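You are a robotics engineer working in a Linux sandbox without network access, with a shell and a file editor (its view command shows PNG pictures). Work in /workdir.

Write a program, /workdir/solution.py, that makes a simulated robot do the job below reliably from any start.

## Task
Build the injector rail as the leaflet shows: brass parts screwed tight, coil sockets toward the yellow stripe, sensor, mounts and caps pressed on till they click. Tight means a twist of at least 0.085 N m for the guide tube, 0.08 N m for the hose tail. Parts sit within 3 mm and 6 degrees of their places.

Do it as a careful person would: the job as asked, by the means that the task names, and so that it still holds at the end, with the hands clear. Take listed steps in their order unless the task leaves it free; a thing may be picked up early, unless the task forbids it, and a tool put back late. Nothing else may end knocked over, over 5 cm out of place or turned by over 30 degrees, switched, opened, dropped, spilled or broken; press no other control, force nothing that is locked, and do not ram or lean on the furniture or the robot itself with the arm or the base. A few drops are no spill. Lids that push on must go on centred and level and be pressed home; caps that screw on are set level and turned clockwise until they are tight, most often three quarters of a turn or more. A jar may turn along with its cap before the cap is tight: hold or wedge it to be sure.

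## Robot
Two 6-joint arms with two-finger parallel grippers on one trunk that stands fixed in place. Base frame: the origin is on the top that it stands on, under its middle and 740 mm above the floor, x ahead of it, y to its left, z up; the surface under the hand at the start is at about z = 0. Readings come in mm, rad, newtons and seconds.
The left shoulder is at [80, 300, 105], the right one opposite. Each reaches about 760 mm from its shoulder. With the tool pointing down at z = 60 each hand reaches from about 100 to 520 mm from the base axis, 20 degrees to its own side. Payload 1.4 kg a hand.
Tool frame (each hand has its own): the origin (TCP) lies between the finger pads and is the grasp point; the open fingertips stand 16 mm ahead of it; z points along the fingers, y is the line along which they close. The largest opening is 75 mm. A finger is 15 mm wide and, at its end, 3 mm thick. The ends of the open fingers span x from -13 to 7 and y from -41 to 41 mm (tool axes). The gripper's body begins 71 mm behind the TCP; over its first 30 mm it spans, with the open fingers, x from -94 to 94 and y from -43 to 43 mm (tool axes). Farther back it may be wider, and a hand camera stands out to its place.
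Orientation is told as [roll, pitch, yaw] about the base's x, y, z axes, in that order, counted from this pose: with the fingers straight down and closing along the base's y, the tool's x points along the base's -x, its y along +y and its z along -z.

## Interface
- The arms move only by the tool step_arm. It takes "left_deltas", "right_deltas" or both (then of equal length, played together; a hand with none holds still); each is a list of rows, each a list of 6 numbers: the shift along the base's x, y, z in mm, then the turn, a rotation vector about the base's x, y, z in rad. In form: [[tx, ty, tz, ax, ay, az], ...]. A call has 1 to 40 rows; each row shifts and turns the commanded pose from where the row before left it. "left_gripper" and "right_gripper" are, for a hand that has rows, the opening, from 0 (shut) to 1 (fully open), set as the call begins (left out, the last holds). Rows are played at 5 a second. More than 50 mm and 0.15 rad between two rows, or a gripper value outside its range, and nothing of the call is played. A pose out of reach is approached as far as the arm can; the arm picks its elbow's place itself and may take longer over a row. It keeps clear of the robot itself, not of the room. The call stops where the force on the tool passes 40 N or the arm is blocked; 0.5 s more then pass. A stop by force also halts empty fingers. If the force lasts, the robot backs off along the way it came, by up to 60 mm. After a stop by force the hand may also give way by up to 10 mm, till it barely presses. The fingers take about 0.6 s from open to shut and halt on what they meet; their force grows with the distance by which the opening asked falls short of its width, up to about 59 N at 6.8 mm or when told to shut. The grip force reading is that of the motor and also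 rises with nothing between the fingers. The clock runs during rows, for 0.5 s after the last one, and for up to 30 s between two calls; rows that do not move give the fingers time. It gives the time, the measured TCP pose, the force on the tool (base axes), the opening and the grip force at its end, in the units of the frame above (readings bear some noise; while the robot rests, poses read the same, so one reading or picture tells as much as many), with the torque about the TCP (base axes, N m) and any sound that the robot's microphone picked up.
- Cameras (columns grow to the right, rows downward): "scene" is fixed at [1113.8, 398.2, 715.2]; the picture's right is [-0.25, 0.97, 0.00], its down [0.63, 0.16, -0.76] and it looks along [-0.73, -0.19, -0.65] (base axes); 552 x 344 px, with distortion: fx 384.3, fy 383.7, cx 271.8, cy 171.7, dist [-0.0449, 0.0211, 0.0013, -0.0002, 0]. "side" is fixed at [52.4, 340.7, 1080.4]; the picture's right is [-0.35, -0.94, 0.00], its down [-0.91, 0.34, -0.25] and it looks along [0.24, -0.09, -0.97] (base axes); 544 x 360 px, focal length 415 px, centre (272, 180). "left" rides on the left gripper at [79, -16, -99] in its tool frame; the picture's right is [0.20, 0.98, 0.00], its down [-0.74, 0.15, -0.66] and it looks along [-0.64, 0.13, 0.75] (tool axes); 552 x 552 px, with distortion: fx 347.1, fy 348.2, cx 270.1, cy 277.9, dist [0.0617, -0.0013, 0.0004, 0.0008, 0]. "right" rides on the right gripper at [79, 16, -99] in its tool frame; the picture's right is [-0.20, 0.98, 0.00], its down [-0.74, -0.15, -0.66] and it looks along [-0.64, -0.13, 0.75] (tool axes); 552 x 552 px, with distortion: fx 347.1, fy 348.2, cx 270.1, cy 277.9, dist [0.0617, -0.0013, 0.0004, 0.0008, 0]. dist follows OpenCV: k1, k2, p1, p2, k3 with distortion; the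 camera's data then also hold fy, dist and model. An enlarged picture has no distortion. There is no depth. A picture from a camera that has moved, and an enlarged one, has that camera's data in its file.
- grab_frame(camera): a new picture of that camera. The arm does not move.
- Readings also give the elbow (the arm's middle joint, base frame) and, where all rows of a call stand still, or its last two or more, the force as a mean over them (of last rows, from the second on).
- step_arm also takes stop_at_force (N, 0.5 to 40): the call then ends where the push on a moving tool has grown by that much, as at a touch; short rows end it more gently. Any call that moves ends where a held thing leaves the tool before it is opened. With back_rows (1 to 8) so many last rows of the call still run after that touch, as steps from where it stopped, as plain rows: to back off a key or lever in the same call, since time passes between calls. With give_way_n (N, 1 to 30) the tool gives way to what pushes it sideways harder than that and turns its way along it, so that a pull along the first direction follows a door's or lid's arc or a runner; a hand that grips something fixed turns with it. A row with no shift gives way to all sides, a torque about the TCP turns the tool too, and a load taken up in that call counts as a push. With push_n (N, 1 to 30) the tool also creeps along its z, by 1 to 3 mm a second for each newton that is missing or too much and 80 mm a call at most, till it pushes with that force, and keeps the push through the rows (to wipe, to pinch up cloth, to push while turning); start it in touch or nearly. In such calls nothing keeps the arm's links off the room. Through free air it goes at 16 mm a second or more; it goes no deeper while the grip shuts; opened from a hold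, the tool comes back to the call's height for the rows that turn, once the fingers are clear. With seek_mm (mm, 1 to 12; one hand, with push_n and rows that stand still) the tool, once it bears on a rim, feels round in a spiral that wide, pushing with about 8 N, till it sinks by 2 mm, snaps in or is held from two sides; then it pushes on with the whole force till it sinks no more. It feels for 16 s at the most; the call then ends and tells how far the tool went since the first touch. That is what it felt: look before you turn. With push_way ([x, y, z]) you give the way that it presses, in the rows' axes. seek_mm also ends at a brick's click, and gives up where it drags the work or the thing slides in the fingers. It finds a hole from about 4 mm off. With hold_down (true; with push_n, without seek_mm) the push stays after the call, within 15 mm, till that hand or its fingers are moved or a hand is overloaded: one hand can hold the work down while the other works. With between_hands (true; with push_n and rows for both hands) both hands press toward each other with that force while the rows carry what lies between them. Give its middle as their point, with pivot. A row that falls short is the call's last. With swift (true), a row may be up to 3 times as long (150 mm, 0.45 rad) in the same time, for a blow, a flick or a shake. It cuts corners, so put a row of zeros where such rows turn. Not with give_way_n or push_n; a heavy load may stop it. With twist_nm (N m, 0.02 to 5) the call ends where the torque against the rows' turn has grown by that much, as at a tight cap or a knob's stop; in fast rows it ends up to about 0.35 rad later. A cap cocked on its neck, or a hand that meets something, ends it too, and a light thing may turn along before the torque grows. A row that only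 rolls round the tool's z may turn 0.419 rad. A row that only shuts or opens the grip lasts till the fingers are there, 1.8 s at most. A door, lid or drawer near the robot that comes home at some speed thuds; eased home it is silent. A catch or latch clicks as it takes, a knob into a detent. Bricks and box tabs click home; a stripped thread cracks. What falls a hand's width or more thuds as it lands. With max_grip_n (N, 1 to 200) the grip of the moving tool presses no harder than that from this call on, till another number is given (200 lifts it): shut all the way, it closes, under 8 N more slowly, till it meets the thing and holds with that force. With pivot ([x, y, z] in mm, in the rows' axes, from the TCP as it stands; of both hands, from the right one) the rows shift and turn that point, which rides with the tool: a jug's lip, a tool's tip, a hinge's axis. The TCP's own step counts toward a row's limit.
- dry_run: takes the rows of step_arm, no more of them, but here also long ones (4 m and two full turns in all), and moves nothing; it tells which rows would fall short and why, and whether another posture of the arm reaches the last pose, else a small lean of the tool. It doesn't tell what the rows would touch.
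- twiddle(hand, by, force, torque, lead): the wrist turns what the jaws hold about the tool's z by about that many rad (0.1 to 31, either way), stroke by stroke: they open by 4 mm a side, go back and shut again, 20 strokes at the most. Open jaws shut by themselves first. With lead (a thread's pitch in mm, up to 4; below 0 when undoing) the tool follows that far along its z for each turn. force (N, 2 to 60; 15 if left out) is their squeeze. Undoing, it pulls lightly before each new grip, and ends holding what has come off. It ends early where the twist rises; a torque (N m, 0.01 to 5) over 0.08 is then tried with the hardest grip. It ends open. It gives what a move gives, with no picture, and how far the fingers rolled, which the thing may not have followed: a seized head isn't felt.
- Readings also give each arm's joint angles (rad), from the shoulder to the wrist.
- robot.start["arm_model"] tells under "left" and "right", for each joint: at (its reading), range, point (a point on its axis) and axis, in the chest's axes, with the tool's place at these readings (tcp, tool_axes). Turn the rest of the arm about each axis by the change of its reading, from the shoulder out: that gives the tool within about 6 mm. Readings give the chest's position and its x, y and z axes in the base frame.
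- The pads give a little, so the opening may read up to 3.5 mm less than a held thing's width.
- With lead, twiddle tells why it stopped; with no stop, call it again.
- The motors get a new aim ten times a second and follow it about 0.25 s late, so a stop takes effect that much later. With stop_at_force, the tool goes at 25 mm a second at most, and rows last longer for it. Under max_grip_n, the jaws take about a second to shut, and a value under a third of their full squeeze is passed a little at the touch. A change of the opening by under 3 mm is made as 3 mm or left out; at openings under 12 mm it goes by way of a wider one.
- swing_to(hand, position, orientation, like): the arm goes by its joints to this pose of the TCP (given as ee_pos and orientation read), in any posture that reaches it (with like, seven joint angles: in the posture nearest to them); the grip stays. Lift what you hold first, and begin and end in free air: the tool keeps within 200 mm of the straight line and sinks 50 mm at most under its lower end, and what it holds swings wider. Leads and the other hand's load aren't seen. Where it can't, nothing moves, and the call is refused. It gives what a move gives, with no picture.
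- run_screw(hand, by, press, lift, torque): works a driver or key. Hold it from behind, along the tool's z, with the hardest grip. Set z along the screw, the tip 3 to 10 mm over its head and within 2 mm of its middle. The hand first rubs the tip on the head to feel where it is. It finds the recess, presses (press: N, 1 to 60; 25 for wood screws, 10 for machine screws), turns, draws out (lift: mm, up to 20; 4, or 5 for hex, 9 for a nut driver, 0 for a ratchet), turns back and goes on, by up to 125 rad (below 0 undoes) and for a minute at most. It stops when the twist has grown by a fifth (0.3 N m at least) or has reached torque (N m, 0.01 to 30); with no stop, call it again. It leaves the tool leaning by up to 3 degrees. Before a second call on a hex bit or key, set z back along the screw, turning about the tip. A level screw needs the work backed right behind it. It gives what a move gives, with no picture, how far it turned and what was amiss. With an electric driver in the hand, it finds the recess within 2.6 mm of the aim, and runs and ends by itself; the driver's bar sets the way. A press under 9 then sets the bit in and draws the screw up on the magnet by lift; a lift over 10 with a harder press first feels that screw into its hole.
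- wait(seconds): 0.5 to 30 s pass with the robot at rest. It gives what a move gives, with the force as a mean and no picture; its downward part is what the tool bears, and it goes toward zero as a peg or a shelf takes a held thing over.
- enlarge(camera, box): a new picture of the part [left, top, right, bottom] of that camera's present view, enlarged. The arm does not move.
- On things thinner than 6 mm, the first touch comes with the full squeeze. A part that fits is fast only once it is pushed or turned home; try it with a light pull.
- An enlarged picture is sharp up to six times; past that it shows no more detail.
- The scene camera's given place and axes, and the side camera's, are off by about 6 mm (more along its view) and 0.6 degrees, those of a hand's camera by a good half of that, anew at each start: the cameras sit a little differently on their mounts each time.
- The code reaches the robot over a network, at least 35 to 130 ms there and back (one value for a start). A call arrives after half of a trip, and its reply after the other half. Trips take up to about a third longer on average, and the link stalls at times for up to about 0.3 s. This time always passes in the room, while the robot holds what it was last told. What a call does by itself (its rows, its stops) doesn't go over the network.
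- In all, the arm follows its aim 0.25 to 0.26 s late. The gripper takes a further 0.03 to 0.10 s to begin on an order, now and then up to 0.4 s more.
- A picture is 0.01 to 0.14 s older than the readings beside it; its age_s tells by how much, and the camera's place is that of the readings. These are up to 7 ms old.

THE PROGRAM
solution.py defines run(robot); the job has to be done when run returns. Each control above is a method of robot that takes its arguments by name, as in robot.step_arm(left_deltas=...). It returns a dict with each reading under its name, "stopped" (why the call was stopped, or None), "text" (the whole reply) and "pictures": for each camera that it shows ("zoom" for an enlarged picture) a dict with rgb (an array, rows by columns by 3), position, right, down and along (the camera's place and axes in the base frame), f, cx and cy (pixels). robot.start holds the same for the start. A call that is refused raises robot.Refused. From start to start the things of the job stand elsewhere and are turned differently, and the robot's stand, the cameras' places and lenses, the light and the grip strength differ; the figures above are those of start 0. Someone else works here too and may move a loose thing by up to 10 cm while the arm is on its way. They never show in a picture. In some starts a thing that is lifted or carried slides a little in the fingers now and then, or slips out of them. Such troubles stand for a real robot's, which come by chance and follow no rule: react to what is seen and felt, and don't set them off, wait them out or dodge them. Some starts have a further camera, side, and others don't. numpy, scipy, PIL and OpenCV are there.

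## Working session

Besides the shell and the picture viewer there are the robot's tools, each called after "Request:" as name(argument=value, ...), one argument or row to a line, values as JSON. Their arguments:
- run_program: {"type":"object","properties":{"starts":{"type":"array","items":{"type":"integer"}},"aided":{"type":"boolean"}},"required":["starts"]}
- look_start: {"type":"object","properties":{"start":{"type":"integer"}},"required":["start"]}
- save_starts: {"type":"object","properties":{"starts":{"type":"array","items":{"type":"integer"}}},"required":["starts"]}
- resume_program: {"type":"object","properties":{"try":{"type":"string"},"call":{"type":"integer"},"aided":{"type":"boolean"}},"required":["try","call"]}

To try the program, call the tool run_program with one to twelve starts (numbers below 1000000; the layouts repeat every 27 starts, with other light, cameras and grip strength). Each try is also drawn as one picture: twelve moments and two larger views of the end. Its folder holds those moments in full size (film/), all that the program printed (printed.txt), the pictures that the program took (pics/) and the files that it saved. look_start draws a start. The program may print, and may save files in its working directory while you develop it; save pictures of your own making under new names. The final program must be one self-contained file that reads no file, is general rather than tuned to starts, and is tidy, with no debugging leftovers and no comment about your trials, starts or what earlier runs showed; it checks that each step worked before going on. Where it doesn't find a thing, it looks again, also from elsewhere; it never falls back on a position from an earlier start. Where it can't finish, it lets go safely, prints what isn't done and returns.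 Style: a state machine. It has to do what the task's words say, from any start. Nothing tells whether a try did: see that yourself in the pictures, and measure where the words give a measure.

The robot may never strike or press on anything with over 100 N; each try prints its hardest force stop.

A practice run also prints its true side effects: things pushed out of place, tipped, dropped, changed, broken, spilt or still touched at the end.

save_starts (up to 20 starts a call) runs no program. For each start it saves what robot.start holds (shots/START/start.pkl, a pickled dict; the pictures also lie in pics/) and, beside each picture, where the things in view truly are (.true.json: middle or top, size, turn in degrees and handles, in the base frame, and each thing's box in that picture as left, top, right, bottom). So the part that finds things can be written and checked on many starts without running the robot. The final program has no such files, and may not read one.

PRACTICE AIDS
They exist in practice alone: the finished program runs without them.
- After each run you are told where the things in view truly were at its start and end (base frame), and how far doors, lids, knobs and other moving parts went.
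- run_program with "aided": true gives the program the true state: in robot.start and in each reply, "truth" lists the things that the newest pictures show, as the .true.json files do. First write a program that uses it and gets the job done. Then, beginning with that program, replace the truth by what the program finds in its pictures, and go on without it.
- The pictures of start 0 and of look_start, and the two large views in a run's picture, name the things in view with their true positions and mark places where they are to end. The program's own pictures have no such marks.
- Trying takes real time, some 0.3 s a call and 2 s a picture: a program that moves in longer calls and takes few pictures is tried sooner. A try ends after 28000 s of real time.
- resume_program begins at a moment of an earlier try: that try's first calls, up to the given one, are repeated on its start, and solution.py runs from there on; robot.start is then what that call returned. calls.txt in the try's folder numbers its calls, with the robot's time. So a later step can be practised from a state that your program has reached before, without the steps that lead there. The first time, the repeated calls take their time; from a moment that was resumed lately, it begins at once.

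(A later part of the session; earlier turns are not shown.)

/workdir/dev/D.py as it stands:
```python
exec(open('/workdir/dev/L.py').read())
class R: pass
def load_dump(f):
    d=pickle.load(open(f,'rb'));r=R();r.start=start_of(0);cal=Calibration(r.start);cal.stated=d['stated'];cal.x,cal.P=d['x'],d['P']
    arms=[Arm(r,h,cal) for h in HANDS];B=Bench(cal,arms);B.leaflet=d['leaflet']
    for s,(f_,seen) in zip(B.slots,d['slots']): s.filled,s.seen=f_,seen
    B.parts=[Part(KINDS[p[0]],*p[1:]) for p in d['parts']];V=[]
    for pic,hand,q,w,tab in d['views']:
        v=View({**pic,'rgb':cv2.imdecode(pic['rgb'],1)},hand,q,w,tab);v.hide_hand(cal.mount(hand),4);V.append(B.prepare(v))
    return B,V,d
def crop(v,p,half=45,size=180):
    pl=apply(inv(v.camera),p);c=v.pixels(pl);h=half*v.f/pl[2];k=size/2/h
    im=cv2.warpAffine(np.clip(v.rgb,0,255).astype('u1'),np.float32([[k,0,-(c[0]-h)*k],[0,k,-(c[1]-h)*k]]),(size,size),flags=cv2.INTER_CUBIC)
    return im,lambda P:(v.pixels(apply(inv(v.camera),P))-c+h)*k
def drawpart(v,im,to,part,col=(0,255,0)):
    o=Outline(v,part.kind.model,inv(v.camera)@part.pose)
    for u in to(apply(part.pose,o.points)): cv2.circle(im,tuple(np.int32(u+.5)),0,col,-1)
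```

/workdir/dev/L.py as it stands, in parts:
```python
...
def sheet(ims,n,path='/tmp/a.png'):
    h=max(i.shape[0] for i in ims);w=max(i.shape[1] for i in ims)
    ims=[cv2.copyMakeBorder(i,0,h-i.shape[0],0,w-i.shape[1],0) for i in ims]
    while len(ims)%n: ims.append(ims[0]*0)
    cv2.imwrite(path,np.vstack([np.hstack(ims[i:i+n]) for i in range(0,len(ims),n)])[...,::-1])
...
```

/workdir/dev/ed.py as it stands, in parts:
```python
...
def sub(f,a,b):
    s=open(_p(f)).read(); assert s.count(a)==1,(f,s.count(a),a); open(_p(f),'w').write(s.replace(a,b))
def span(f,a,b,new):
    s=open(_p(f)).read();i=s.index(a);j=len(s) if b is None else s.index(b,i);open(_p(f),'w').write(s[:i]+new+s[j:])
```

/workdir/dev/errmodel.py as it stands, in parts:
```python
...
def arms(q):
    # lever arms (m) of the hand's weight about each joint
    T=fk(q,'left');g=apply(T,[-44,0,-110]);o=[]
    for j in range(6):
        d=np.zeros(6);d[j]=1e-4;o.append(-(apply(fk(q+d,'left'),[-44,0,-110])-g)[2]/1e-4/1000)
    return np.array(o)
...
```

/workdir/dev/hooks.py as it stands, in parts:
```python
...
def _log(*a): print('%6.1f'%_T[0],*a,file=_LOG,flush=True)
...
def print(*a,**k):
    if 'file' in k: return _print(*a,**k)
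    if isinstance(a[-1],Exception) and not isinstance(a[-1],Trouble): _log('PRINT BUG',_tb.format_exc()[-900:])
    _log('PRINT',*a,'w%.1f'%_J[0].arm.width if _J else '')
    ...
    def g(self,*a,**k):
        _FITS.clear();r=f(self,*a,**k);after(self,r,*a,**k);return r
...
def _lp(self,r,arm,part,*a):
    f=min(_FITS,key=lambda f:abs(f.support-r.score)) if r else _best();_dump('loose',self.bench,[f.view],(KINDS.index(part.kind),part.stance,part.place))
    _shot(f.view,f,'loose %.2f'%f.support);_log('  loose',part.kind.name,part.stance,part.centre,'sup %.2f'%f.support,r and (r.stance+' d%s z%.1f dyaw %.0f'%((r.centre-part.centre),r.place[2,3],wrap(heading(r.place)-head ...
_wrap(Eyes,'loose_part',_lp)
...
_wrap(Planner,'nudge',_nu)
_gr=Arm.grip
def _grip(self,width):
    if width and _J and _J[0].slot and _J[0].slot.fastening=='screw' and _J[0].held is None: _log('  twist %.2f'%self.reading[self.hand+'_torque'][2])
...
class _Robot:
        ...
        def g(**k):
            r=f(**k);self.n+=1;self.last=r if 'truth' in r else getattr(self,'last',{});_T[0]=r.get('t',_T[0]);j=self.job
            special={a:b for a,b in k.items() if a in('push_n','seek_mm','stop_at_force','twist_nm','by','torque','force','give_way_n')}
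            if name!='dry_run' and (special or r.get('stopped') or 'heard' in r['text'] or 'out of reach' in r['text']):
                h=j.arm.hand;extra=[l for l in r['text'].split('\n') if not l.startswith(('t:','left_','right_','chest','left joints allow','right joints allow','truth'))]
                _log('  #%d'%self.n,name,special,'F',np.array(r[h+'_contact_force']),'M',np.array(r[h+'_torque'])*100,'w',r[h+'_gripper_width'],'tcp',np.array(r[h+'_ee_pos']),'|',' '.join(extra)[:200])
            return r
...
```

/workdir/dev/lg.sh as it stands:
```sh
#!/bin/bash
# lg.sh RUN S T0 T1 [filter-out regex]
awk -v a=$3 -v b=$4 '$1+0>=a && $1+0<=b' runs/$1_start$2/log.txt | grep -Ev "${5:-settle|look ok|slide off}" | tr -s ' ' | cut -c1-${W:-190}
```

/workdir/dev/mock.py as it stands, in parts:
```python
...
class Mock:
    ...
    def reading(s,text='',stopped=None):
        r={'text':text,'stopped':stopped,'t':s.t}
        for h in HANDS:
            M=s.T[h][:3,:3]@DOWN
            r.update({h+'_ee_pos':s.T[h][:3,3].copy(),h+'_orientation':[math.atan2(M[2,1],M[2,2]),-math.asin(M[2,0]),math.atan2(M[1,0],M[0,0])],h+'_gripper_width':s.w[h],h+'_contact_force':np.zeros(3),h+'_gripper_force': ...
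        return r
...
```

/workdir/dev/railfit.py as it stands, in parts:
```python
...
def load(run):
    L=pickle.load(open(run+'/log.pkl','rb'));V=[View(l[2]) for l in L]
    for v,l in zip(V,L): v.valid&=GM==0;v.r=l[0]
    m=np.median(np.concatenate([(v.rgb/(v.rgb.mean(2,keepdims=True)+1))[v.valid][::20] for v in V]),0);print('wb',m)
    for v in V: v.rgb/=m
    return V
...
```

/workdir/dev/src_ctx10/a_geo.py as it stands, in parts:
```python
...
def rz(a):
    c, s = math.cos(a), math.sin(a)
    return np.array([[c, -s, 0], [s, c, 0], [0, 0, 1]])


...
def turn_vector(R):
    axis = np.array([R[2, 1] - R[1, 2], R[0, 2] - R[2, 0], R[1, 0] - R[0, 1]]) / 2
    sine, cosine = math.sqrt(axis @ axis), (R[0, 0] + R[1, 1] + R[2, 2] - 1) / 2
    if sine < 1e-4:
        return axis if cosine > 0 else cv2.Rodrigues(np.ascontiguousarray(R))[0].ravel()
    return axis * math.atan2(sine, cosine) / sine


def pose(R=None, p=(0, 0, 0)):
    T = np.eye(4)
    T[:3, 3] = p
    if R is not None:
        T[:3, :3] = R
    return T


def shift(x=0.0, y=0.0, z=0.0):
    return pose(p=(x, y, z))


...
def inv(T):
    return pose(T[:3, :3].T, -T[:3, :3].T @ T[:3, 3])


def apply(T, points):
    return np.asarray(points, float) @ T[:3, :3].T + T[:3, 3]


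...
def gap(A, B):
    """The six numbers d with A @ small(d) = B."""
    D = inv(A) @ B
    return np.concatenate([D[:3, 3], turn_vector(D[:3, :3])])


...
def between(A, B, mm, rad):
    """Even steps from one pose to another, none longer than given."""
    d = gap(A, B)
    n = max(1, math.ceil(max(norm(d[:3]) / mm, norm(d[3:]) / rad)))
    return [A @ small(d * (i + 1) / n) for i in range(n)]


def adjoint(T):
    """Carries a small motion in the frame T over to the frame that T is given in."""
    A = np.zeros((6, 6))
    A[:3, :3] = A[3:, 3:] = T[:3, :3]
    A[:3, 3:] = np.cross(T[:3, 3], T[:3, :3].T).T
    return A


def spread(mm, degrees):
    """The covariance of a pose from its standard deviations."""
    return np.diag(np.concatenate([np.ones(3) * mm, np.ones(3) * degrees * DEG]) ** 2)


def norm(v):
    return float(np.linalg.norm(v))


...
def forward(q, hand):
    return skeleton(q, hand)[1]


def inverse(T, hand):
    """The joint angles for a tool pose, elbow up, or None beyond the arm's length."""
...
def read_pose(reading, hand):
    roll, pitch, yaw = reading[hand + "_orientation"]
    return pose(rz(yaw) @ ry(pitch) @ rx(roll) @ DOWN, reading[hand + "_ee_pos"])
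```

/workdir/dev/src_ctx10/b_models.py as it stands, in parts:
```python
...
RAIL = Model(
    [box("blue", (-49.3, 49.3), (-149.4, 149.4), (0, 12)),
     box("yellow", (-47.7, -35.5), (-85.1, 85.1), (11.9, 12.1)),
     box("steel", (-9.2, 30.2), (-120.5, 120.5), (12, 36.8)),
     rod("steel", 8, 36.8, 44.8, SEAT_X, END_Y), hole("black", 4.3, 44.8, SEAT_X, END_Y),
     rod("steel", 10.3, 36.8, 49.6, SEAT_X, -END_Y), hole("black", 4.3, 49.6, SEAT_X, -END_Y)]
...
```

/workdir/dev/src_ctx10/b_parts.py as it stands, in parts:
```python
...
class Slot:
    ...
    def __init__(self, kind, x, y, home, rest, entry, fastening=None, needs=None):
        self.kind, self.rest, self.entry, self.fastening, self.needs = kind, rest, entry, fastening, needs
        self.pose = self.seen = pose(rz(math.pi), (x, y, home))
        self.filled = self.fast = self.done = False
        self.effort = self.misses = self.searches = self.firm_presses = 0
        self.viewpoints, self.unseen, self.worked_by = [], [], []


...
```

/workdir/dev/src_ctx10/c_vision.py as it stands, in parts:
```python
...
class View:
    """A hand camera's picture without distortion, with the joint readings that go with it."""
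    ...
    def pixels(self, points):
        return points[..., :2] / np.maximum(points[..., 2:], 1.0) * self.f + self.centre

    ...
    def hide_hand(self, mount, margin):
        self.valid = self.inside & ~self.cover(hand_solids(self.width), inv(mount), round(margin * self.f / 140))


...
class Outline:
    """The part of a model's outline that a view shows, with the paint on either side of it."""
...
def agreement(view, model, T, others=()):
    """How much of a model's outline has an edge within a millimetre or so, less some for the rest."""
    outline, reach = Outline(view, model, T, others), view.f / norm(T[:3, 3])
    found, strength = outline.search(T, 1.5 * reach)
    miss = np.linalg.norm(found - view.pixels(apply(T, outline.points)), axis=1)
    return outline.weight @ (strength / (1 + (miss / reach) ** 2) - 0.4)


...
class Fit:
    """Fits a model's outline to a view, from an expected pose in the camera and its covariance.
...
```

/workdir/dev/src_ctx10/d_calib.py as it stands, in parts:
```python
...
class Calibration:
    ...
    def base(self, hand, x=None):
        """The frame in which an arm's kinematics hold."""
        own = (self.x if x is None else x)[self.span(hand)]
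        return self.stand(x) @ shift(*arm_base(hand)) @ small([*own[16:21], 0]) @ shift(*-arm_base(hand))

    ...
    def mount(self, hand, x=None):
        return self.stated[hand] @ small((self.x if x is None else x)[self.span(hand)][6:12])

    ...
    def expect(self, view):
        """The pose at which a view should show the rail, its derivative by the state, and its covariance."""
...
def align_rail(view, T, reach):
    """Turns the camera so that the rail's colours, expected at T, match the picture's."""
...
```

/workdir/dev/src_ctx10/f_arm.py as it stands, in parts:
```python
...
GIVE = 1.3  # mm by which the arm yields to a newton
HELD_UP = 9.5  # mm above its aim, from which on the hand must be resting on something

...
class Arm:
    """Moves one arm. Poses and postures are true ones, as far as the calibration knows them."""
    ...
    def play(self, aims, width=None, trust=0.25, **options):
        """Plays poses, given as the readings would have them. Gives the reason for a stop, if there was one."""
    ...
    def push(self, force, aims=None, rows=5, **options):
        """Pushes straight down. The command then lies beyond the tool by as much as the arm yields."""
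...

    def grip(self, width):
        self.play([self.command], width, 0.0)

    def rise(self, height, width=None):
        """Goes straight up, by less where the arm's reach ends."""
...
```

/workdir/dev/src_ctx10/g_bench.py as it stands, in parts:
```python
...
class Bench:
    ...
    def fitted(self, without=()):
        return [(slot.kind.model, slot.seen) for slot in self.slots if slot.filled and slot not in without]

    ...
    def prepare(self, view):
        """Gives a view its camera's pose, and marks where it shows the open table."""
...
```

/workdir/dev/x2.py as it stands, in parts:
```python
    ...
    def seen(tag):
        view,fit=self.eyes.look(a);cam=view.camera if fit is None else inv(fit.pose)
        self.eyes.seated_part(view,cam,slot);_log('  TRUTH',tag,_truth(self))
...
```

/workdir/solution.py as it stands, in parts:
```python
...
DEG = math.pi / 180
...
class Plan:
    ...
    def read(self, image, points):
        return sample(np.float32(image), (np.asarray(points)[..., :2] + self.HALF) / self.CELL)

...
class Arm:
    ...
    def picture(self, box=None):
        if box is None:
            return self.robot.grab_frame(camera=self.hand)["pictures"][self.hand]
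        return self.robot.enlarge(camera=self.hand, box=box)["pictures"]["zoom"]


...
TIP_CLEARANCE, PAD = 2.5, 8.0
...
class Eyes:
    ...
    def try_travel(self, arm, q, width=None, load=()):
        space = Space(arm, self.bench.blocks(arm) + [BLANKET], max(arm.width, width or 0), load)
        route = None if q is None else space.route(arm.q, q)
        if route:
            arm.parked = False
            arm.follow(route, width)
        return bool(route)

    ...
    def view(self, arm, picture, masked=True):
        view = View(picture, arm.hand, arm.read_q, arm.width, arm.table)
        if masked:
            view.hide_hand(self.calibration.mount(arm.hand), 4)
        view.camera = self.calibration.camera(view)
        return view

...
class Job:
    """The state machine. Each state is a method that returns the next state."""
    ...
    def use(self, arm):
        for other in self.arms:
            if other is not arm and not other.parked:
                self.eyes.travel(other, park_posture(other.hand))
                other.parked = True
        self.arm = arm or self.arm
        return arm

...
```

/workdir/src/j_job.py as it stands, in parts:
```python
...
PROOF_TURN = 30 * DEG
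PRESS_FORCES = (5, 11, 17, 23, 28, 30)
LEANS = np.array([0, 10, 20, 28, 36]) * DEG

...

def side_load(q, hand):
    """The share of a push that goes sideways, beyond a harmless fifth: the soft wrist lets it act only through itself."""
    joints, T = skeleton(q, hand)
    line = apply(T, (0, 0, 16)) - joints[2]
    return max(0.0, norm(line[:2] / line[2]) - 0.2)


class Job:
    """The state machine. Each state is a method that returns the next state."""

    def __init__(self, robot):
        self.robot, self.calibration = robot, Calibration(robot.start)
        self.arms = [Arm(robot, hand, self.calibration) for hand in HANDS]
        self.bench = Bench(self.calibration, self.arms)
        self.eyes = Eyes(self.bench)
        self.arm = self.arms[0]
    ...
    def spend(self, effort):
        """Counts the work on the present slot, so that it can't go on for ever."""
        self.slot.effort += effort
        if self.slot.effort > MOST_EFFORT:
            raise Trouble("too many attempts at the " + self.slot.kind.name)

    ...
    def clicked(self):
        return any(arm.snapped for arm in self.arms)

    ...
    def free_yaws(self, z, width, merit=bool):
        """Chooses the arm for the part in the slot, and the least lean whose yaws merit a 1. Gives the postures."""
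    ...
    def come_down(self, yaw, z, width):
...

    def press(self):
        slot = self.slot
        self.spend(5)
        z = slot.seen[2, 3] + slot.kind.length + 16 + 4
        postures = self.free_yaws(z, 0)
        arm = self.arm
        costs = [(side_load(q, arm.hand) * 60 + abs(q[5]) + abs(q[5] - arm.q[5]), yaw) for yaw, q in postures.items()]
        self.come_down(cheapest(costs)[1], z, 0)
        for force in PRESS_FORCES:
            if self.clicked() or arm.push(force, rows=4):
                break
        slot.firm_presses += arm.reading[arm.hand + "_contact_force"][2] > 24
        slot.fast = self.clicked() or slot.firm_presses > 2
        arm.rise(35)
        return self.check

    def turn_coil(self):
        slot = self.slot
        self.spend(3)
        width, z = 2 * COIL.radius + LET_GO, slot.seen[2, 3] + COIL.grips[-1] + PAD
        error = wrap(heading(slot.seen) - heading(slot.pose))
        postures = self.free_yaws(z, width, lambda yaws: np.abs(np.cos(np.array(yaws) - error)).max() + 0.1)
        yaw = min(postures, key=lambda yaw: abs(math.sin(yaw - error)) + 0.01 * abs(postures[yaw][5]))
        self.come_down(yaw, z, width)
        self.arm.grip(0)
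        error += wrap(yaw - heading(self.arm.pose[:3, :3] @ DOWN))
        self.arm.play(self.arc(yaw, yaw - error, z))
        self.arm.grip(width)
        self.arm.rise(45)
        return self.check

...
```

```bash
cd /workdir && W=170 dev/lg.sh 033 3 480 660 "look ok|slide off|settle|held|CHECK" | head -34
```

```text
 483.8 seated sensor p[-0.1 -0.2 0.5] ax[-0.5 -1.3 57.3] yaw -1.4 sup 0.93 len 52
 483.8 PRESS #1 
 483.8 load 0.3296968894214053 [30.2 50.9 45.7 55.4 0.1 -0.7] 27.999999999999993
 490.5 look WIDE sup 0.64 len 133 sur 2.5
 496.3 start F [ 1.2 -1.4 0. ] dq [0. 0. 0. 0. 0. 0.] cmd [ 0.4 0.1 -0.2 0.1 0.6 -0.1] tcp [ 0. -0. 0.] False
 496.3 lev [ 0. -50.9 -31. -5.9 -0. -0. ]
 499.0 5 80 F [ 1.2 -0.9 5.3] dq [ 0.1 -0.4 1.1 -0.9 -0.4 -0.2] cmd [-0. 1.8 1.1 0.2 0. 0. ] tcp [-0.2 -0.5 -1.3] False
 501.6 10 80 F [-1.4 -1.2 9.6] dq [ 0.1 -0.2 0.8 -0.6 -0.6 -0.2] cmd [-0. 3.6 2.2 0.4 0. 0. ] tcp [-0.3 -0.7 -1.9] False
 503.4 10 40 F [-3.7 -0.5 7.9] dq [ 0.1 0. 0.4 -0.3 -0.6 -0.1] cmd [0. 3.6 2.2 0.9 0. 0. ] tcp [-0.2 -0.6 -1.8] False
 505.2 10 25 F [-4.1 -0.2 8. ] dq [ 0. 0.4 -0.4 0.4 -0.5 -0.1] cmd [0. 3.6 2.2 1.4 0. 0. ] tcp [-0.4 -1.1 -1.6] False
 507.1 10 18 F [ 2.8 -0.8 10.4] dq [ 0. 0.3 -0.1 0.2 -0.6 -0.1] cmd [0. 3.6 2.2 1.9 0. 0. ] tcp [-0.5 -1.2 -1.8] False
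 509.1 10 25 F [ 1.4 -0.7 9.5] dq [ 0.1 0.4 -0.4 0.4 -0.6 -0.1] cmd [0. 3.6 2.2 1.4 0. 0. ] tcp [-0.5 -0.8 -1.7] False
 511.5 14 25 F [-1. -0.8 13. ] dq [ 0.1 0.1 0.3 -0.1 -0.6 -0.2] cmd [0. 5.1 3.1 1.9 0. 0. ] tcp [-0.9 -0.6 -2.9] False
 513.9 18 25 F [-2.4 -0.7 15.9] dq [ 0.1 -0.1 1. -0.5 -0.6 -0.1] cmd [0. 6.6 4. 2.5 0. 0. ] tcp [-1.4 -0.8 -3.6] False
 515.3 #27 step_arm {} F [-8.1 -4.5 17.7] M [ 21. -47. -3.] w 16.5 tcp [521. -44.1 65. ] | heard: snap
 516.4 22 25 F [-5.8 -0.7 20.7] dq [ 0. 0.1 0.7 -0.2 -0.7 -0.1] cmd [0. 8. 4.9 3. 0. 0. ] tcp [-1.8 -1.6 -4.9] True
 518.8 26 25 F [-6.6 -0.2 21.9] dq [-0. 0. 1.2 -0.5 -0.7 -0. ] cmd [-0. 9.5 5.8 3.5 0. 0. ] tcp [-2.7 -2.1 -6.3] True
 523.4 10 25 F [1.8 0.3 7.6] dq [-0. 0.2 0.4 -0.2 -0.6 0.1] cmd [0. 3.6 2.2 1.4 0. 0. ] tcp [-0.7 -2.2 -3.6] True
 527.0 0 25 F [-3.5 -0.2 0.1] dq [-0. 0.9 -1.5 1.3 -0.4 -0.1] cmd [ 0. -0. 0. 0. -0. -0.] tcp [-0.4 -1.6 -1.1] True
 529.4 look WIDE sup 0.65 len 117 sur 3.4
 529.4 seated sensor p[ 0. 0.4 -1.3] ax[ 0.1 0.7 57.3] yaw 1.8 sup 0.87 len 72
```

```bash
cd /workdir && python - <<'E'
exec(open('dev/ed.py').read())
span('j_job.py','def side_load','class Job:','')
span('j_job.py','    def press(self):','    def turn_coil','''    def press(self):
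        slot, kind = self.slot, self.slot.kind
        self.spend(5)
        remote = min(norm((slot.pose[:3, 3] - arm.shoulder)[:2]) for arm in self.arms) > UPRIGHT_REACH
        gripping, slot.presses = (slot.presses + remote) % 2, slot.presses + 1
        width, z = (2 * kind.radius + 11, kind.grips[-1] + PAD) if gripping else (0, kind.length + 16 + 4)
        z += slot.seen[2, 3]
        postures, arm = self.free_yaws(z, width), self.arm
        yaw = min(postures, key=lambda yaw: 2 * abs(postures[yaw][5]) + abs(postures[yaw][5] - arm.q[5]))
        self.come_down(yaw, z, width)
        arm.grip(0) if gripping else arm.push(4, rows=4)
        q = arm.read_q
        for force in PRESS_FORCES:
            if self.clicked() or arm.bear_down(q, force):
                break
        slot.firm_presses += arm.reading[arm.hand + "_contact_force"][2] > 25
        slot.fast = self.clicked() or slot.firm_presses > 3
        arm.bear_down(q, 0)
        arm.grip(width)
        arm.rise(35)
        return self.check

''')
sub('j_job.py','PRESS_FORCES = (5, 11, 17, 23, 28, 30)\n','PRESS_FORCES = (10, 16, 21, 26, 31, 34)\nUPRIGHT_REACH = 460.0  # beyond it the hand has to lean, and its tip would slide off what it presses\n')
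sub('b_parts.py','self.searches = self.firm_presses = 0','self.searches = self.presses = self.firm_presses = 0')
sub('f_arm.py','''    def grip(self, width):''','''    def bear_down(self, q, force):
        """Aims each joint as far past the read posture q as it yields when the tool presses straight down."""
        levers = np.array([(forward(q + step, self.hand) - forward(q, self.hand))[2, 3] for step in np.eye(6) * 1e-3])
        aim = forward(q - force * levers / STIFFNESS, self.hand)
        return self.play([*between(self.command, aim, 8, 0.05), aim], trust=0.0)

    def grip(self, width):''')
sub('f_arm.py','HELD_UP = ','STIFFNESS = np.array([80, 80, 80, 15, 15, 15.0])  # N m for a radian, of each joint\nHELD_UP = ')
sub('j_job.py','''        arm.grip(0) if gripping else arm.push(4, rows=4)
''','''        if gripping:
            arm.grip(0)
        else:
            arm.push(4, rows=4)
''')
s=open('dev/hooks.py').read()
s=s.replace("_gr=Arm.grip\n","def _bd(self,r,q,force): _log('  bear',force,'F',np.array(self.reading[self.hand+'_contact_force'])@rz(q[0]),'moved',(read_pose(self.reading,self.hand)-forward(q,self.hand))[:3,3]@rz(q[0]),'w%.1f'%self.width,r or '','CLICK'*self.snapped)\n_wrap(Arm,'bear_down',_bd)\n_gr=Arm.grip\n")
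open('dev/hooks.py','w').write(s)
E
grep -n -A8 "^def between" src/a_geo.py; cat src/*.py dev/hooks.py dev/resume.py > solution.py
```

```text
90:def between(A, B, mm, rad):
91-    """Even steps from one pose to another, none longer than given."""
92-    d = gap(A, B)
93-    n = max(1, math.ceil(max(norm(d[:3]) / mm, norm(d[3:]) / rad)))
94-    return [A @ small(d * (i + 1) / n) for i in range(n)]
95-
96-
97-def adjoint(T):
98-    """Carries a small motion in the frame T over to the frame that T is given in."""
```

Request:
resume_program(
  try="031_start84",
  call=226,
)

```text
start 84: the program ran to its end; ended at 496 s after 29 calls; force stops 0; side effects: none; picture: runs/034_start84/film.png
truly, at the start (base frame, mm): plunger middle [557.0, -221.0, 13.0], turned -95.0 degrees; injector coil middle [174.0, 228.0, 14.0], turned 94.0 degrees; plunger middle [304.0, -142.0, 13.0], turned 97.0 degrees; injector coil middle [420.0, 165.0, 14.0], turned 163.0 degrees; plunger middle [490.0, -128.0, 13.0], turned 68.0 degrees; injector coil middle [230.0, 99.0, 14.0], turned 178.0 degrees; plunger middle [769.0, -39.0, 13.0], turned -108.0 degrees; injector coil middle [191.0, 16.0, 14.0], turned 142.0 degrees; guide tube middle [427.0, 95.0, 10.0], turned -14.0 degrees; coil cap middle [301.0, 75.0, 8.0], turned -39.0 degrees; guide tube middle [257.0, 185.0, 10.0], turned 58.0 degrees; coil cap middle [714.0, -43.0, 8.0], turned 1.0 degrees; guide tube middle [323.0, -93.0, 10.0], turned -32.0 degrees; coil cap middle [396.0, -129.0, 8.0], turned -171.0 degrees; guide tube middle [169.0, -67.0, 10.0], turned 81.0 degrees; coil cap middle [687.0, 147.0, 8.0], turned 66.0 degrees
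truly, at the end (base frame, mm): plunger middle [557.0, -221.0, 13.0], turned -95.0 degrees; injector coil middle [174.0, 228.0, 14.0], turned 94.0 degrees; plunger middle [304.0, -142.0, 13.0], turned 97.0 degrees; injector coil middle [420.0, 165.0, 14.0], turned 163.0 degrees; plunger middle [490.0, -128.0, 13.0], turned 68.0 degrees; injector coil middle [230.0, 99.0, 14.0], turned 178.0 degrees; plunger middle [752.0, -34.0, 6.0], turned -111.0 degrees; injector coil middle [191.0, 16.0, 14.0], turned 142.0 degrees; guide tube middle [427.0, 95.0, 10.0], turned -14.0 degrees; coil cap middle [301.0, 75.0, 8.0], turned -39.0 degrees; guide tube middle [257.0, 185.0, 10.0], turned 58.0 degrees; coil cap middle [714.0, -43.0, 8.0], turned 1.0 degrees; guide tube middle [323.0, -93.0, 10.0], turned -32.0 degrees; coil cap middle [396.0, -129.0, 8.0], turned -171.0 degrees; guide tube middle [169.0, -67.0, 10.0], turned 81.0 degrees; coil cap middle [687.0, 147.0, 8.0], turned 66.0 degrees
t 496 ..........#......... effort 1896 cpu 4
```

```bash
cd /workdir && W=170 dev/lg.sh 034 84 0 9660 "look ok|held|CHECK" | head -34; grep -n " 16[0-9]\.[0-9] s" runs/031_start3/calls.txt
```

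```text
 456.0 seated sensor p[-0.1 0. -0.4] ax[-0.7 -0.9 57.3] yaw -2.6 sup 0.84 len 44
 456.0 PRESS #1 
 462.7 settle 1.6
 462.7 look REJ sup 0.21 len 125 sur 2.9
 463.7 slide off [-1. -4.1 5.9]
 465.1 PRINT Trouble: something is in the way under the hand w29.4
 465.1 PUT_BACK #6 
 465.1 BACK_OFF #6 
 466.6 slide off [ 1.1 8. -19.9]
 468.0 slide off [ 0.9 1.7 -7. ]
 468.8 slide off [2.3 1. 3.8]
 468.8 settle 4.6
 468.8 look REJ sup 0.38 len 54 sur 2.7
 468.8 seated sensor NONE sup 0.05 len 74
 472.6 seated sensor p[-0.3 -0.4 -0.5] ax[-1.4 0.1 57.3] yaw -0.3 sup 0.88 len 60
 472.6 PRESS #13 
 479.1 settle 1.9
 481.5 slide off [ 0.3 -1.5 4. ]
 483.1 settle 1.1
 484.5 #22 step_arm {'push_n': 4} F [5.4 2.7 4.7] M [ 3. -4. -1.] w 0.0 tcp [525.5 -43.2 87. ] | 
 486.7 bear 10 F [-7.3 -0.5 8.1] moved [-2.6 0.9 -2.2] w0.0 
 488.6 bear 16 F [-8.4 0.6 13.4] moved [-3.4 -1.6 -3.4] w0.0 
 490.2 #25 step_arm {} F [-1.9 -1.3 20.7] M [ 10. -20. 2.] w 0.0 tcp [521.5 -46.3 81.6] | heard: snap
 490.2 bear 21 F [-2.3 -0.2 20.7] moved [-5. -0.8 -5.4] w0.0 CLICK
 494.0 bear 0 F [-4.7 1.1 -1.8] moved [-2.4 -0.8 -0.8] w0.0 CLICK
 496.4 settle 2.0
 496.4 seated sensor p[-0.5 0.3 -0.9] ax[ 0.2 -0. 57.3] yaw 0.8 sup 0.81 len 72
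90:90 164.2 s step_arm
91:91 164.3 s grab_frame
92:92 165.0 s enlarge
```

```bash
cd /workdir && sed -n 45,192p src/d_calib.py; ls runs/034_start84/ runs/034_start84/pics
```

```text
        """The robot's base frame."""
        return inv(flat(*(self.x if x is None else x)[-3:]))

    def base(self, hand, x=None):
        """The frame in which an arm's kinematics hold."""
        own = (self.x if x is None else x)[self.span(hand)]
        return self.stand(x) @ shift(*arm_base(hand)) @ small([*own[16:21], 0]) @ shift(*-arm_base(hand))

    def tool(self, hand, q, x=None):
        return self.base(hand, x) @ forward(q + self.joint_error(hand, q, x), hand)

    def mount(self, hand, x=None):
        return self.stated[hand] @ small((self.x if x is None else x)[self.span(hand)][6:12])

    def camera(self, view, x=None):
        return self.tool(view.hand, view.q, x) @ self.mount(view.hand, x)

    def expect(self, view):
        """The pose at which a view should show the rail, its derivative by the state, and its covariance."""
        T, n = inv(self.camera(view)), len(self.x)
        J = np.zeros((6, n))
        for i in [*range(n)[self.span(view.hand)], n - 3, n - 2, n - 1]:
            J[:, i] = gap(T, inv(self.camera(view, self.x + 1e-5 * np.eye(n)[i]))) / 1e-5
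        A = adjoint(inv(T))
        return T, J, J @ self.P @ J.T + A @ CAMERA_NOISE @ A.T

    def absorb(self, J, fit):
        step, self.P = absorb(self.P, J, fit)
        self.x = self.x + step


def rail_pattern(draw):
    """What the rail's blue and yellow should look like; draw(x0, x1, half length, z) gives a mask."""
    stripe, plate = draw(-48, -35.5, 85, 12), draw(-49, 49, 149, 10)
    metal = np.maximum(draw(-9, 30, 120, 36), draw(-9, 30, 120, 14))
    blue = np.clip(plate - metal - stripe, 0, 1)
    return blue - 0.5 * (draw(-62, 62, 165, 10) - blue), 3 * stripe - 0.5 * draw(-62, 30, 110, 12)


def rail_colours(view):
    return [np.clip(3 * tint(paint, view.logs) - 1.4, -0.4, 1) * view.valid for paint in ("blue", "yellow")]


def to_level(camera, rays, z):
    """Where rays of a camera meet a level plane; rays that don't point down end far away."""
    rays = rays @ camera[:3, :3].T
    return camera[:3, 3] + rays * (camera[2, 3] - z) / np.maximum(-rays[..., 2:], 0.02)


def rail_guesses(views, calibration):
    """Places (x, y, yaw) where a yellow stripe of the right size lies on blue, the likeliest first."""
    guesses = []
    rim = [(x, y, 12) for x in (-30, 42) for y in range(-80, 81, 20)]
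    rim += [(x, y, 12) for x in (-25, 25) for y in (-140, 140)]
    for view in views:
        camera = calibration.camera(view)
        yellow = np.uint8((tint("yellow", view.logs) > 0.6) & view.valid)
        for contour in cv2.findContours(yellow, cv2.RETR_EXTERNAL, cv2.CHAIN_APPROX_NONE)[0]:
            points = to_level(camera, view.rays(contour[:, 0]), 12)
            centre, (length, width), degrees = cv2.minAreaRect(np.float32(points[:, :2]))
            if not (135 < max(length, width) < 205 and min(length, width) < 45):
                continue
            for yaw in (degrees + 90 * (length > width) + np.array([0, 180])) * DEG:
                place = flat(*centre, yaw) @ shift(41.6)
                uv = view.pixels(apply(inv(camera) @ place, rim))
                blue = np.mean(tint("blue", sample(view.logs, uv[None])[0]) * view.sees(uv))
                guesses.append((blue - abs(max(length, width) - 170) / 200, (*place[:2, 3], wrap(yaw))))
    return [place for score, place in sorted(guesses, reverse=True) if score > 0.1]


def align_rail(view, T, reach):
    """Turns the camera so that the rail's colours, expected at T, match the picture's."""
    size, pad = (view.size[0] // 4, view.size[1] // 4), math.ceil(reach / 4)
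    images = [cv2.resize(np.float32(c), size, interpolation=cv2.INTER_AREA) for c in rail_colours(view)]
    best = (-np.inf, T)
    for roll in np.arange(-3, 4) * min(2.2 * DEG, reach / view.f / 4):
        rolled = pose(rz(roll)) @ T

        def draw(x0, x1, length, z):
            mask = np.zeros((size[1] + 2 * pad, size[0] + 2 * pad), np.float32)
            points = apply(rolled, [(x, y, z) for x in (x0, x1) for y in np.linspace(-length, length, 12)])
            points = points[points[:, 2] > 20]
            if len(points) > 2:
                uv = (view.pixels(points) - 1.5) / 4 + pad
                cv2.fillConvexPoly(mask, cv2.convexHull(np.int32(uv * 8)), 1, shift=3)
            return mask
        score = sum(cv2.matchTemplate(p, image, cv2.TM_CCORR) for p, image in zip(rail_pattern(draw), images))
        _, top, _, (u, v) = cv2.minMaxLoc(score)
        if top > best[0]:
            best = (top, pose(turn(np.array([v - pad, pad - u, 0]) * 4 / view.f)) @ rolled)
    return best[1]


def pixel_doubt(view, T, covariance, points):
    """The largest standard deviation, in pixels, of some points of a model at T."""
    place = apply(T, points)
    shown = (place[:, 2] > 25) & view.sees(view.pixels(place))
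    doubt = 0.0
    for p, there in zip(np.array(points, float)[shown], place[shown]):
        J = T[:3, :3] @ np.column_stack([np.eye(3), np.cross(np.eye(3), p).T])
        J = (J[:2] - np.outer(there[:2] / there[2], J[2])) * view.f / there[2]
        doubt = max(doubt, math.sqrt(np.linalg.eigvalsh(J @ covariance @ J.T)[-1]))
    return doubt


RAIL_MARKS = [(x, y, 20) for x in (-42, 10, 45) for y in (-140, -70, 0, 70, 140)]


def sight_rail(view, calibration, others=()):
    """Fits the rail in a view and learns from it. others lists (model, pose in the camera)."""
    T, J, S = calibration.expect(view)
    doubt, scale = pixel_doubt(view, T, S, RAIL_MARKS), view.f / max(norm(T[:3, 3]), 120)
    rough = doubt > 3.5 * scale
    if rail_marks_shown(view, calibration) < (8 if rough else 3):
        return None
    first = align_rail(view, T, min(3 * doubt, 70)) if rough else T
    fit, least = Fit(view, RAIL, T, S, 10 * scale if rough else 2.5 * doubt + 2, others, first), 0.45
    if fit.support < least and not rough:
        A = adjoint(inv(T))
        wide = Fit(view, RAIL, T, S + A @ spread(4, 1) @ A.T, 11 * scale, others)
        if norm((inv(wide.pose) - inv(fit.pose))[:3, 3]) < 2.5:
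            least = 0.35
        elif wide.support > 0.55:
            fit = wide
    if fit.support < least or fit.surprise > 6 or fit.length < 60:
        return None
    calibration.absorb(J, fit)
    return fit


def rail_marks_shown(view, calibration):
    place = apply(inv(calibration.camera(view)), RAIL_MARKS)
    return int((view.sees(view.pixels(place)) & (place[:, 2] > 25)).sum())


def find_rail(views, calibration):
    """Finds the rail in the views and calibrates on it."""
    calibration.reset((0, 0, 0))
    for guess in rail_guesses(views, calibration)[:8]:
        calibration.reset(guess)
        ordered = sorted(views, key=lambda view: -rail_marks_shown(view, calibration))
        fits = [sight_rail(view, calibration) for view in ordered]
        if sum(fit.length for fit in fits if fit is not None and fit.support > 0.6) > 250:
            return True
    calibration.reset((0, 0, 0))
    return False


runs/034_start84/:
calls.txt
d_0456_seated.pkl
d_0468_seated.pkl
d_0472_seated.pkl
d_0472_update1.pkl
d_0496_seated.pkl
film
film.png
log.txt
pics
printed.txt
shot_000_456_seated.jpg
shot_001_468_seated.jpg
shot_002_472_inspect.jpg
shot_003_472_seated.jpg
shot_004_496_seated.jpg
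shots
solution.py

runs/034_start84/pics:
266_right.json
266_right.png
269_right.json
269_right.png
275_right.json
275_right.png
277_right.json
277_right.png
278_right.json
278_right.png
283_right.json
283_right.png
295_right.json
295_right.png
```

```bash
cd /workdir && cat > dev/rej2.py <<'E'
exec(open('/workdir/dev/D.py').read())
ims=[]
def pic(f,B,tab,w):
    j=json.load(open(f[:-4]+'.json'));hand='right' if 'right' in f else 'left';j['rgb']=cv2.imread(f)[...,::-1]
    u,_,v=np.linalg.svd(np.array([j['right'],j['down'],j['along']],float).T);T=pose(u@v,j['position'])@inv(B.calibration.stated[hand])
    v=View(j,hand,inverse(T,hand),w,tab);v.hide_hand(B.calibration.mount(hand),4);return B.prepare(v)
if __name__=='__main__':
  for d,f,w in[('runs/034_start84/d_0456_seated.pkl','runs/034_start84/pics/269_right.png',29),('runs/034_start84/d_0456_seated.pkl','runs/034_start84/pics/275_right.png',29),('runs/034_start84/d_0456_seated.pkl','runs/034_start84/pics/283_right.png',0)]:
    B,V,D=load_dump(d);v=pic(f,B,D['views'][0][4],w);T,J,S=B.calibration.expect(v);A=adjoint(inv(T));sc=v.f/max(norm(T[:3,3]),120)
    fit=Fit(v,RAIL,T,S+A@spread(6,2)@A.T,12*sc,(),align_rail(v,T,50))
    im=np.clip(v.rgb,0,255).astype('u1')
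    for P,c in((T,(255,0,0)),(fit.pose,(0,255,0))):
        for u in v.pixels(apply(P,Outline(v,RAIL,P).points)): cv2.circle(im,tuple(np.int32(u+.5)),1,c,-1)
    tool=B.calibration.tool(v.hand,v.q);true=inv(fit.pose)@inv(B.calibration.mount(v.hand));b=inv(B.calibration.base(v.hand))
    print(v.q*57.3,fit.support,gap(tool,true)*[1,1,1,57,57,57],(inverse(b@true,v.hand)-inverse(b@tool,v.hand))*57.3);ims.append(im)
  sheet(ims,3)
E
python dev/rej2.py
```

```text
[28.35 54.77 31.86 69.05  0.58 -2.37] 0.24612760281788676 [25.12 14.72 -6.24 -1.55  3.31  1.16] [ 1.07 -6.23 12.08 -2.57  1.17 -2.06]
[28.31 54.83 25.12 71.67 -0.14 -2.72] 0.18710881146380043 [21.66 12.38 -9.5  -3.06  3.33  0.48] [ 0.38 -6.48 11.9  -2.13  2.94 -0.73]
[28.71 39.57 56.22 51.97  0.03 -2.92] 0.21197752169433592 [ 24.83  19.75 -17.34  -2.87   3.49   1.47] [ 1.29 -4.77  6.6   1.54  2.29 -2.47]
```

View /tmp/a.png

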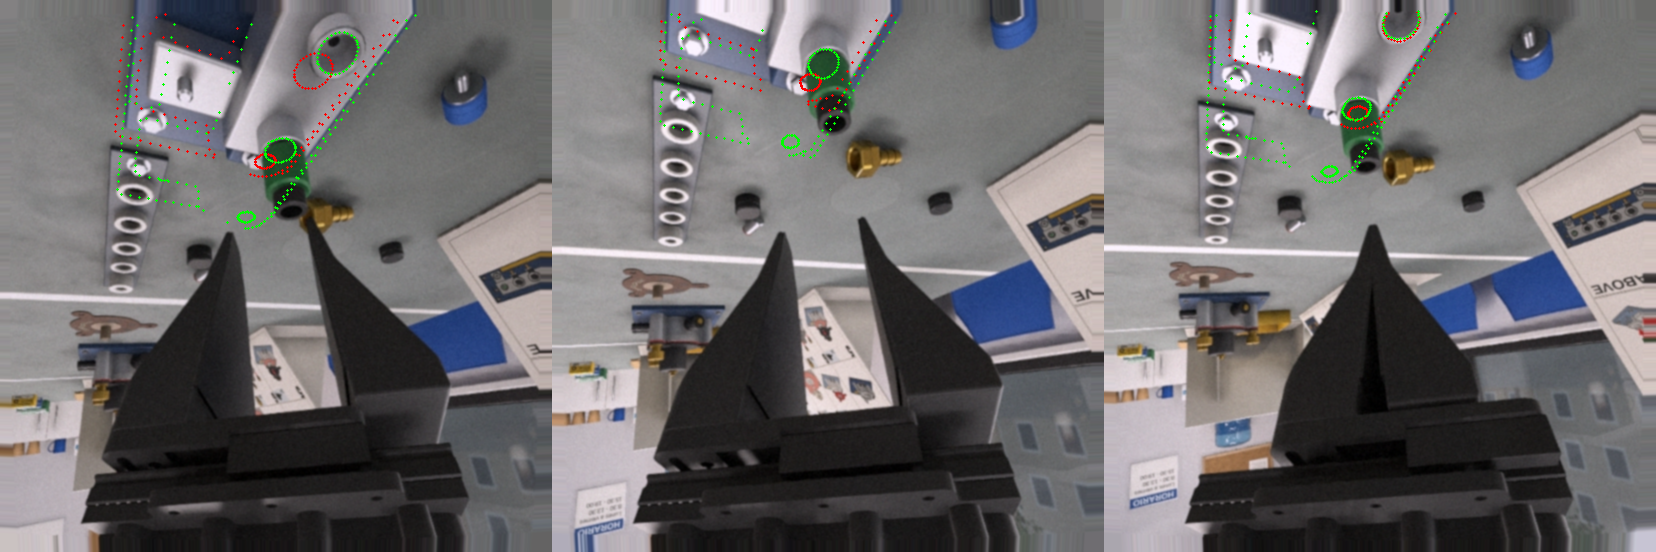

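```bash
cd /workdir && cat > dev/rej3.py <<'E'
import sys;AA=sys.argv[1:];__name__='x'
exec(open('/workdir/dev/rej2.py').read())
def multi(B,v):
    T,J,S=B.calibration.expect(v);A=adjoint(inv(T));sc=v.f/max(norm(T[:3,3]),120);oth=[(m,T@P) for m,P in B.fitted()]
    G=[T@shift(x,y,0) for x in range(-12,13,3) for y in range(-12,13,3)];G=sorted(G,key=lambda G:-agreement(v,RAIL,G,[(m,G@P) for m,P in B.fitted()]))[:3]
    return max((Fit(v,RAIL,T,S+A@spread(4,1)@A.T,4*sc,[(m,g@P) for m,P in B.fitted()],g) for g in G),key=lambda f:f.support)
def report(B,v,tag):
    fit=multi(B,v);tool=B.calibration.tool(v.hand,v.q);true=inv(fit.pose)@inv(B.calibration.mount(v.hand));b=inv(B.calibration.base(v.hand))
    R=rz(v.q[0]);d=((b@true)-(b@tool))[:3,3]@R;w=turn_vector((b@true)[:3,:3]@(b@tool)[:3,:3].T)@R
    print(tag,v.hand[0],(v.q*57.3).round(),'sup %.2f'%fit.support,'d',d.round(1),'w',(w*57.3).round(1))
for run,dump in[('034_start84','0456'),('033_start3','0483'),('032_start3','0483')]:
    B,V,D=load_dump(f'runs/{run}/d_{dump}_seated.pkl')
    for f in sorted(glob.glob(f'runs/{run}/pics/*_right.png'))[:8]: report(B,pic(f,B,D['views'][0][4],15),f[5:8]+f[-14:-10])
E
python dev/rej3.py; cat runs/034_start84/pics/269_right.json | tr -d ' \n' | cut -c1-600
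```

```text
034/266 r [  10.   56.   55.   62.   61. -106.] sup 0.71 d [ 0.5  0.5 -0.5] w [-0.  -0.1  0. ]
034/269 r [28. 55. 32. 69.  1. -2.] sup 0.50 d [ 7.2 -8.  -3.6] w [ 0.3  0.9 -0.4]
034/275 r [28. 55. 25. 72. -0. -3.] sup 0.58 d [ 7.8 -6.8 -3.7] w [-0.4 -0.2 -0.6]
034/277 r [ 12.  52.  39.  76.  28. -55.] sup 0.74 d [ 4.8 -2.7 -1.4] w [-0.1 -0.1 -0.2]
034/278 r [ 12.  52.  39.  76.  28. -55.] sup 0.77 d [ 4.9 -2.2 -1.1] w [-0.4 -0.  -0.2]
034/283 r [29. 40. 56. 52.  0. -3.] sup 0.57 d [0.9 0.1 0.6] w [-0.1  0.3  0.1]
034/295 r [28. 40. 55. 54.  1. -3.] sup 0.61 d [0.3 1.3 0.9] w [-0.2  0.1  0.2]
033/282 r [  10.   56.   50.   68.   55. -106.] sup 0.79 d [ 1.5 -0.8 -1.4] w [-0.1 -0.1 -0.1]
033/285 r [29. 54. 33. 69.  0. -3.] sup 0.74 d [ 6.  -7.7 -4.7] w [-0.1  0.3 -0.9]
033/319 r [29. 57. 22. 76. -2. -4.] sup 0.85 d [  8.6 -10.   -5.6] w [ 0.2 -0.2 -1.1]
032/281 r [  10.   56.   50.   68.   55. -106.] sup 0.77 d [ 1.4 -0.8 -1.3] w [-0.1 -0.1 -0.1]
032/285 r [ 34.  53.  31.  73. -24. -42.] sup 0.65 d [ 2.3 -5.7 -3.2] w [-0.2 -0.3 -0.5]
032/299 r [ 35.  44.  59.  49. -28. -43.] sup 0.48 d [-0.6  0.  -1. ] w [-0.  -0.2 -0.2]
032/303 r [ 34.  53.  30.  74. -25. -42.] sup 0.69 d [ 4.7 -6.5 -4.5] w [ 0.2  0.3 -0.8]
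032/318 r [ 35.  45.  57.  50. -27. -42.] sup 0.56 d [-0.6  0.6 -1.1] w [-0.  -0.2 -0. ]
032/399 r [ 34.  53.  31.  73. -25. -42.] sup 0.63 d [ 2.1 -5.8 -3.1] w [-0.2 -0.3 -0.4]
032/412 r [ 35.  44.  59.  49. -28. -42.] sup 0.53 d [-0.9 -0.6 -1.2] w [ 0.  -0.1 -0.2]
032/416 r [ 34.  53.  31.  74. -25. -42.] sup 0.62 d [ 4.6 -5.2 -4. ] w [ 0.1  0.3 -0.9]
{"position":[421.8,-78.9,151.9],"right":[-0.2697,0.9567,0.1089],"down":[0.4394,0.0216,0.898],"along":[0.8568,0.2902,-0.4261],"f":347.1,"cx":270.1,"cy":277.9,"fy":348.2,"dist":[0.0617,-0.0013,0.0004,0.0008,0],"model":"radial","age_s":0.03}
```

```bash
cd /workdir && cat > dev/exp_straight.py <<'E'

def _multi(B,v):
    T,J,S=B.calibration.expect(v);A=adjoint(inv(T));sc=v.f/max(norm(T[:3,3]),120)
    G=[T@shift(x,y,0) for x in range(-12,13,3) for y in range(-12,13,3)];G=sorted(G,key=lambda G:-agreement(v,RAIL,G,[(m,G@P) for m,P in B.fitted()]))[:3]
    return max((Fit(v,RAIL,T,S+A@spread(4,1)@A.T,4*sc,[(m,g@P) for m,P in B.fitted()],g) for g in G),key=lambda f:f.support)
def _press(self):
    B=self.bench
    for arm,sw in((self.arms[1],38),(self.arms[0],-30)):
        self.use(arm);_log(arm.hand,self.calibration.x[self.calibration.span(arm.hand)]*np.array([57.3]*6+[1]*3+[57.3]*7+[1]*3+[57.3]*2))
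        for a,e,p in[(35,65,62),(42,50,70),(47,40,75),(52,30,80),(55,23,84),(47,40,75),(35,65,62),(45,30,86),(60,30,72)]:
            q=np.array([sw,a,e,p,0,0])*DEG
            if not self.eyes.try_travel(arm,q,0): continue
            v=self.eyes.view(arm,arm.picture());fit=_multi(B,v);tool=B.calibration.tool(v.hand,v.q);true=inv(fit.pose)@inv(B.calibration.mount(v.hand));b=inv(B.calibration.base(v.hand))
            R=rz(v.q[0]);d=((b@true)-(b@tool))[:3,3]@R;w=turn_vector((b@true)[:3,:3]@(b@tool)[:3,:3].T)@R;r=arm.reading
            _log(v.q*57.3,np.array(r[arm.hand+'_joint angles'])*57.3,r['chest position'],r['chest axes'][0],'sup %.2f'%fit.support,d,w*57.3)
    self.slot.effort=99
Job.press=_press
E
cat src/*.py dev/hooks.py dev/resume.py dev/exp_straight.py > solution.py
```

```text
(no output)
```

Request:
resume_program(
  try="031_start84",
  call=226,
)

```text
start 84: the program ran to its end; ended at 508 s after 38 calls; force stops 0; side effects: none; picture: runs/035_start84/film.png
truly, at the start (base frame, mm): plunger middle [557.0, -221.0, 13.0], turned -95.0 degrees; injector coil middle [174.0, 228.0, 14.0], turned 94.0 degrees; plunger middle [304.0, -142.0, 13.0], turned 97.0 degrees; injector coil middle [420.0, 165.0, 14.0], turned 163.0 degrees; plunger middle [490.0, -128.0, 13.0], turned 68.0 degrees; injector coil middle [230.0, 99.0, 14.0], turned 178.0 degrees; plunger middle [769.0, -39.0, 13.0], turned -108.0 degrees; injector coil middle [191.0, 16.0, 14.0], turned 142.0 degrees; guide tube middle [427.0, 95.0, 10.0], turned -14.0 degrees; coil cap middle [301.0, 75.0, 8.0], turned -39.0 degrees; guide tube middle [257.0, 185.0, 10.0], turned 58.0 degrees; coil cap middle [714.0, -43.0, 8.0], turned 1.0 degrees; guide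 tube middle [323.0, -93.0, 10.0], turned -32.0 degrees; coil cap middle [396.0, -129.0, 8.0], turned -171.0 degrees; guide tube middle [169.0, -67.0, 10.0], turned 81.0 degrees; coil cap middle [687.0, 147.0, 8.0], turned 66.0 degrees
truly, at the end (base frame, mm): plunger middle [557.0, -221.0, 13.0], turned -95.0 degrees; injector coil middle [174.0, 228.0, 14.0], turned 94.0 degrees; plunger middle [304.0, -142.0, 13.0], turned 97.0 degrees; injector coil middle [420.0, 165.0, 14.0], turned 163.0 degrees; plunger middle [490.0, -128.0, 13.0], turned 68.0 degrees; injector coil middle [230.0, 99.0, 14.0], turned 178.0 degrees; plunger middle [752.0, -34.0, 6.0], turned -111.0 degrees; injector coil middle [191.0, 16.0, 14.0], turned 142.0 degrees; guide tube middle [427.0, 95.0, 10.0], turned -14.0 degrees; coil cap middle [301.0, 75.0, 8.0], turned -39.0 degrees; guide tube middle [257.0, 185.0, 10.0], turned 58.0 degrees; coil cap middle [714.0, -43.0, 8.0], turned 1.0 degrees; guide tube middle [323.0, -93.0, 10.0], turned -32.0 degrees; coil cap middle [396.0, -129.0, 8.0], turned -171.0 degrees; guide tube middle [169.0, -67.0, 10.0], turned 81.0 degrees; coil cap middle [687.0, 147.0, 8.0], turned 66.0 degrees
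t 507 .................... effort 1980 cpu 17
```

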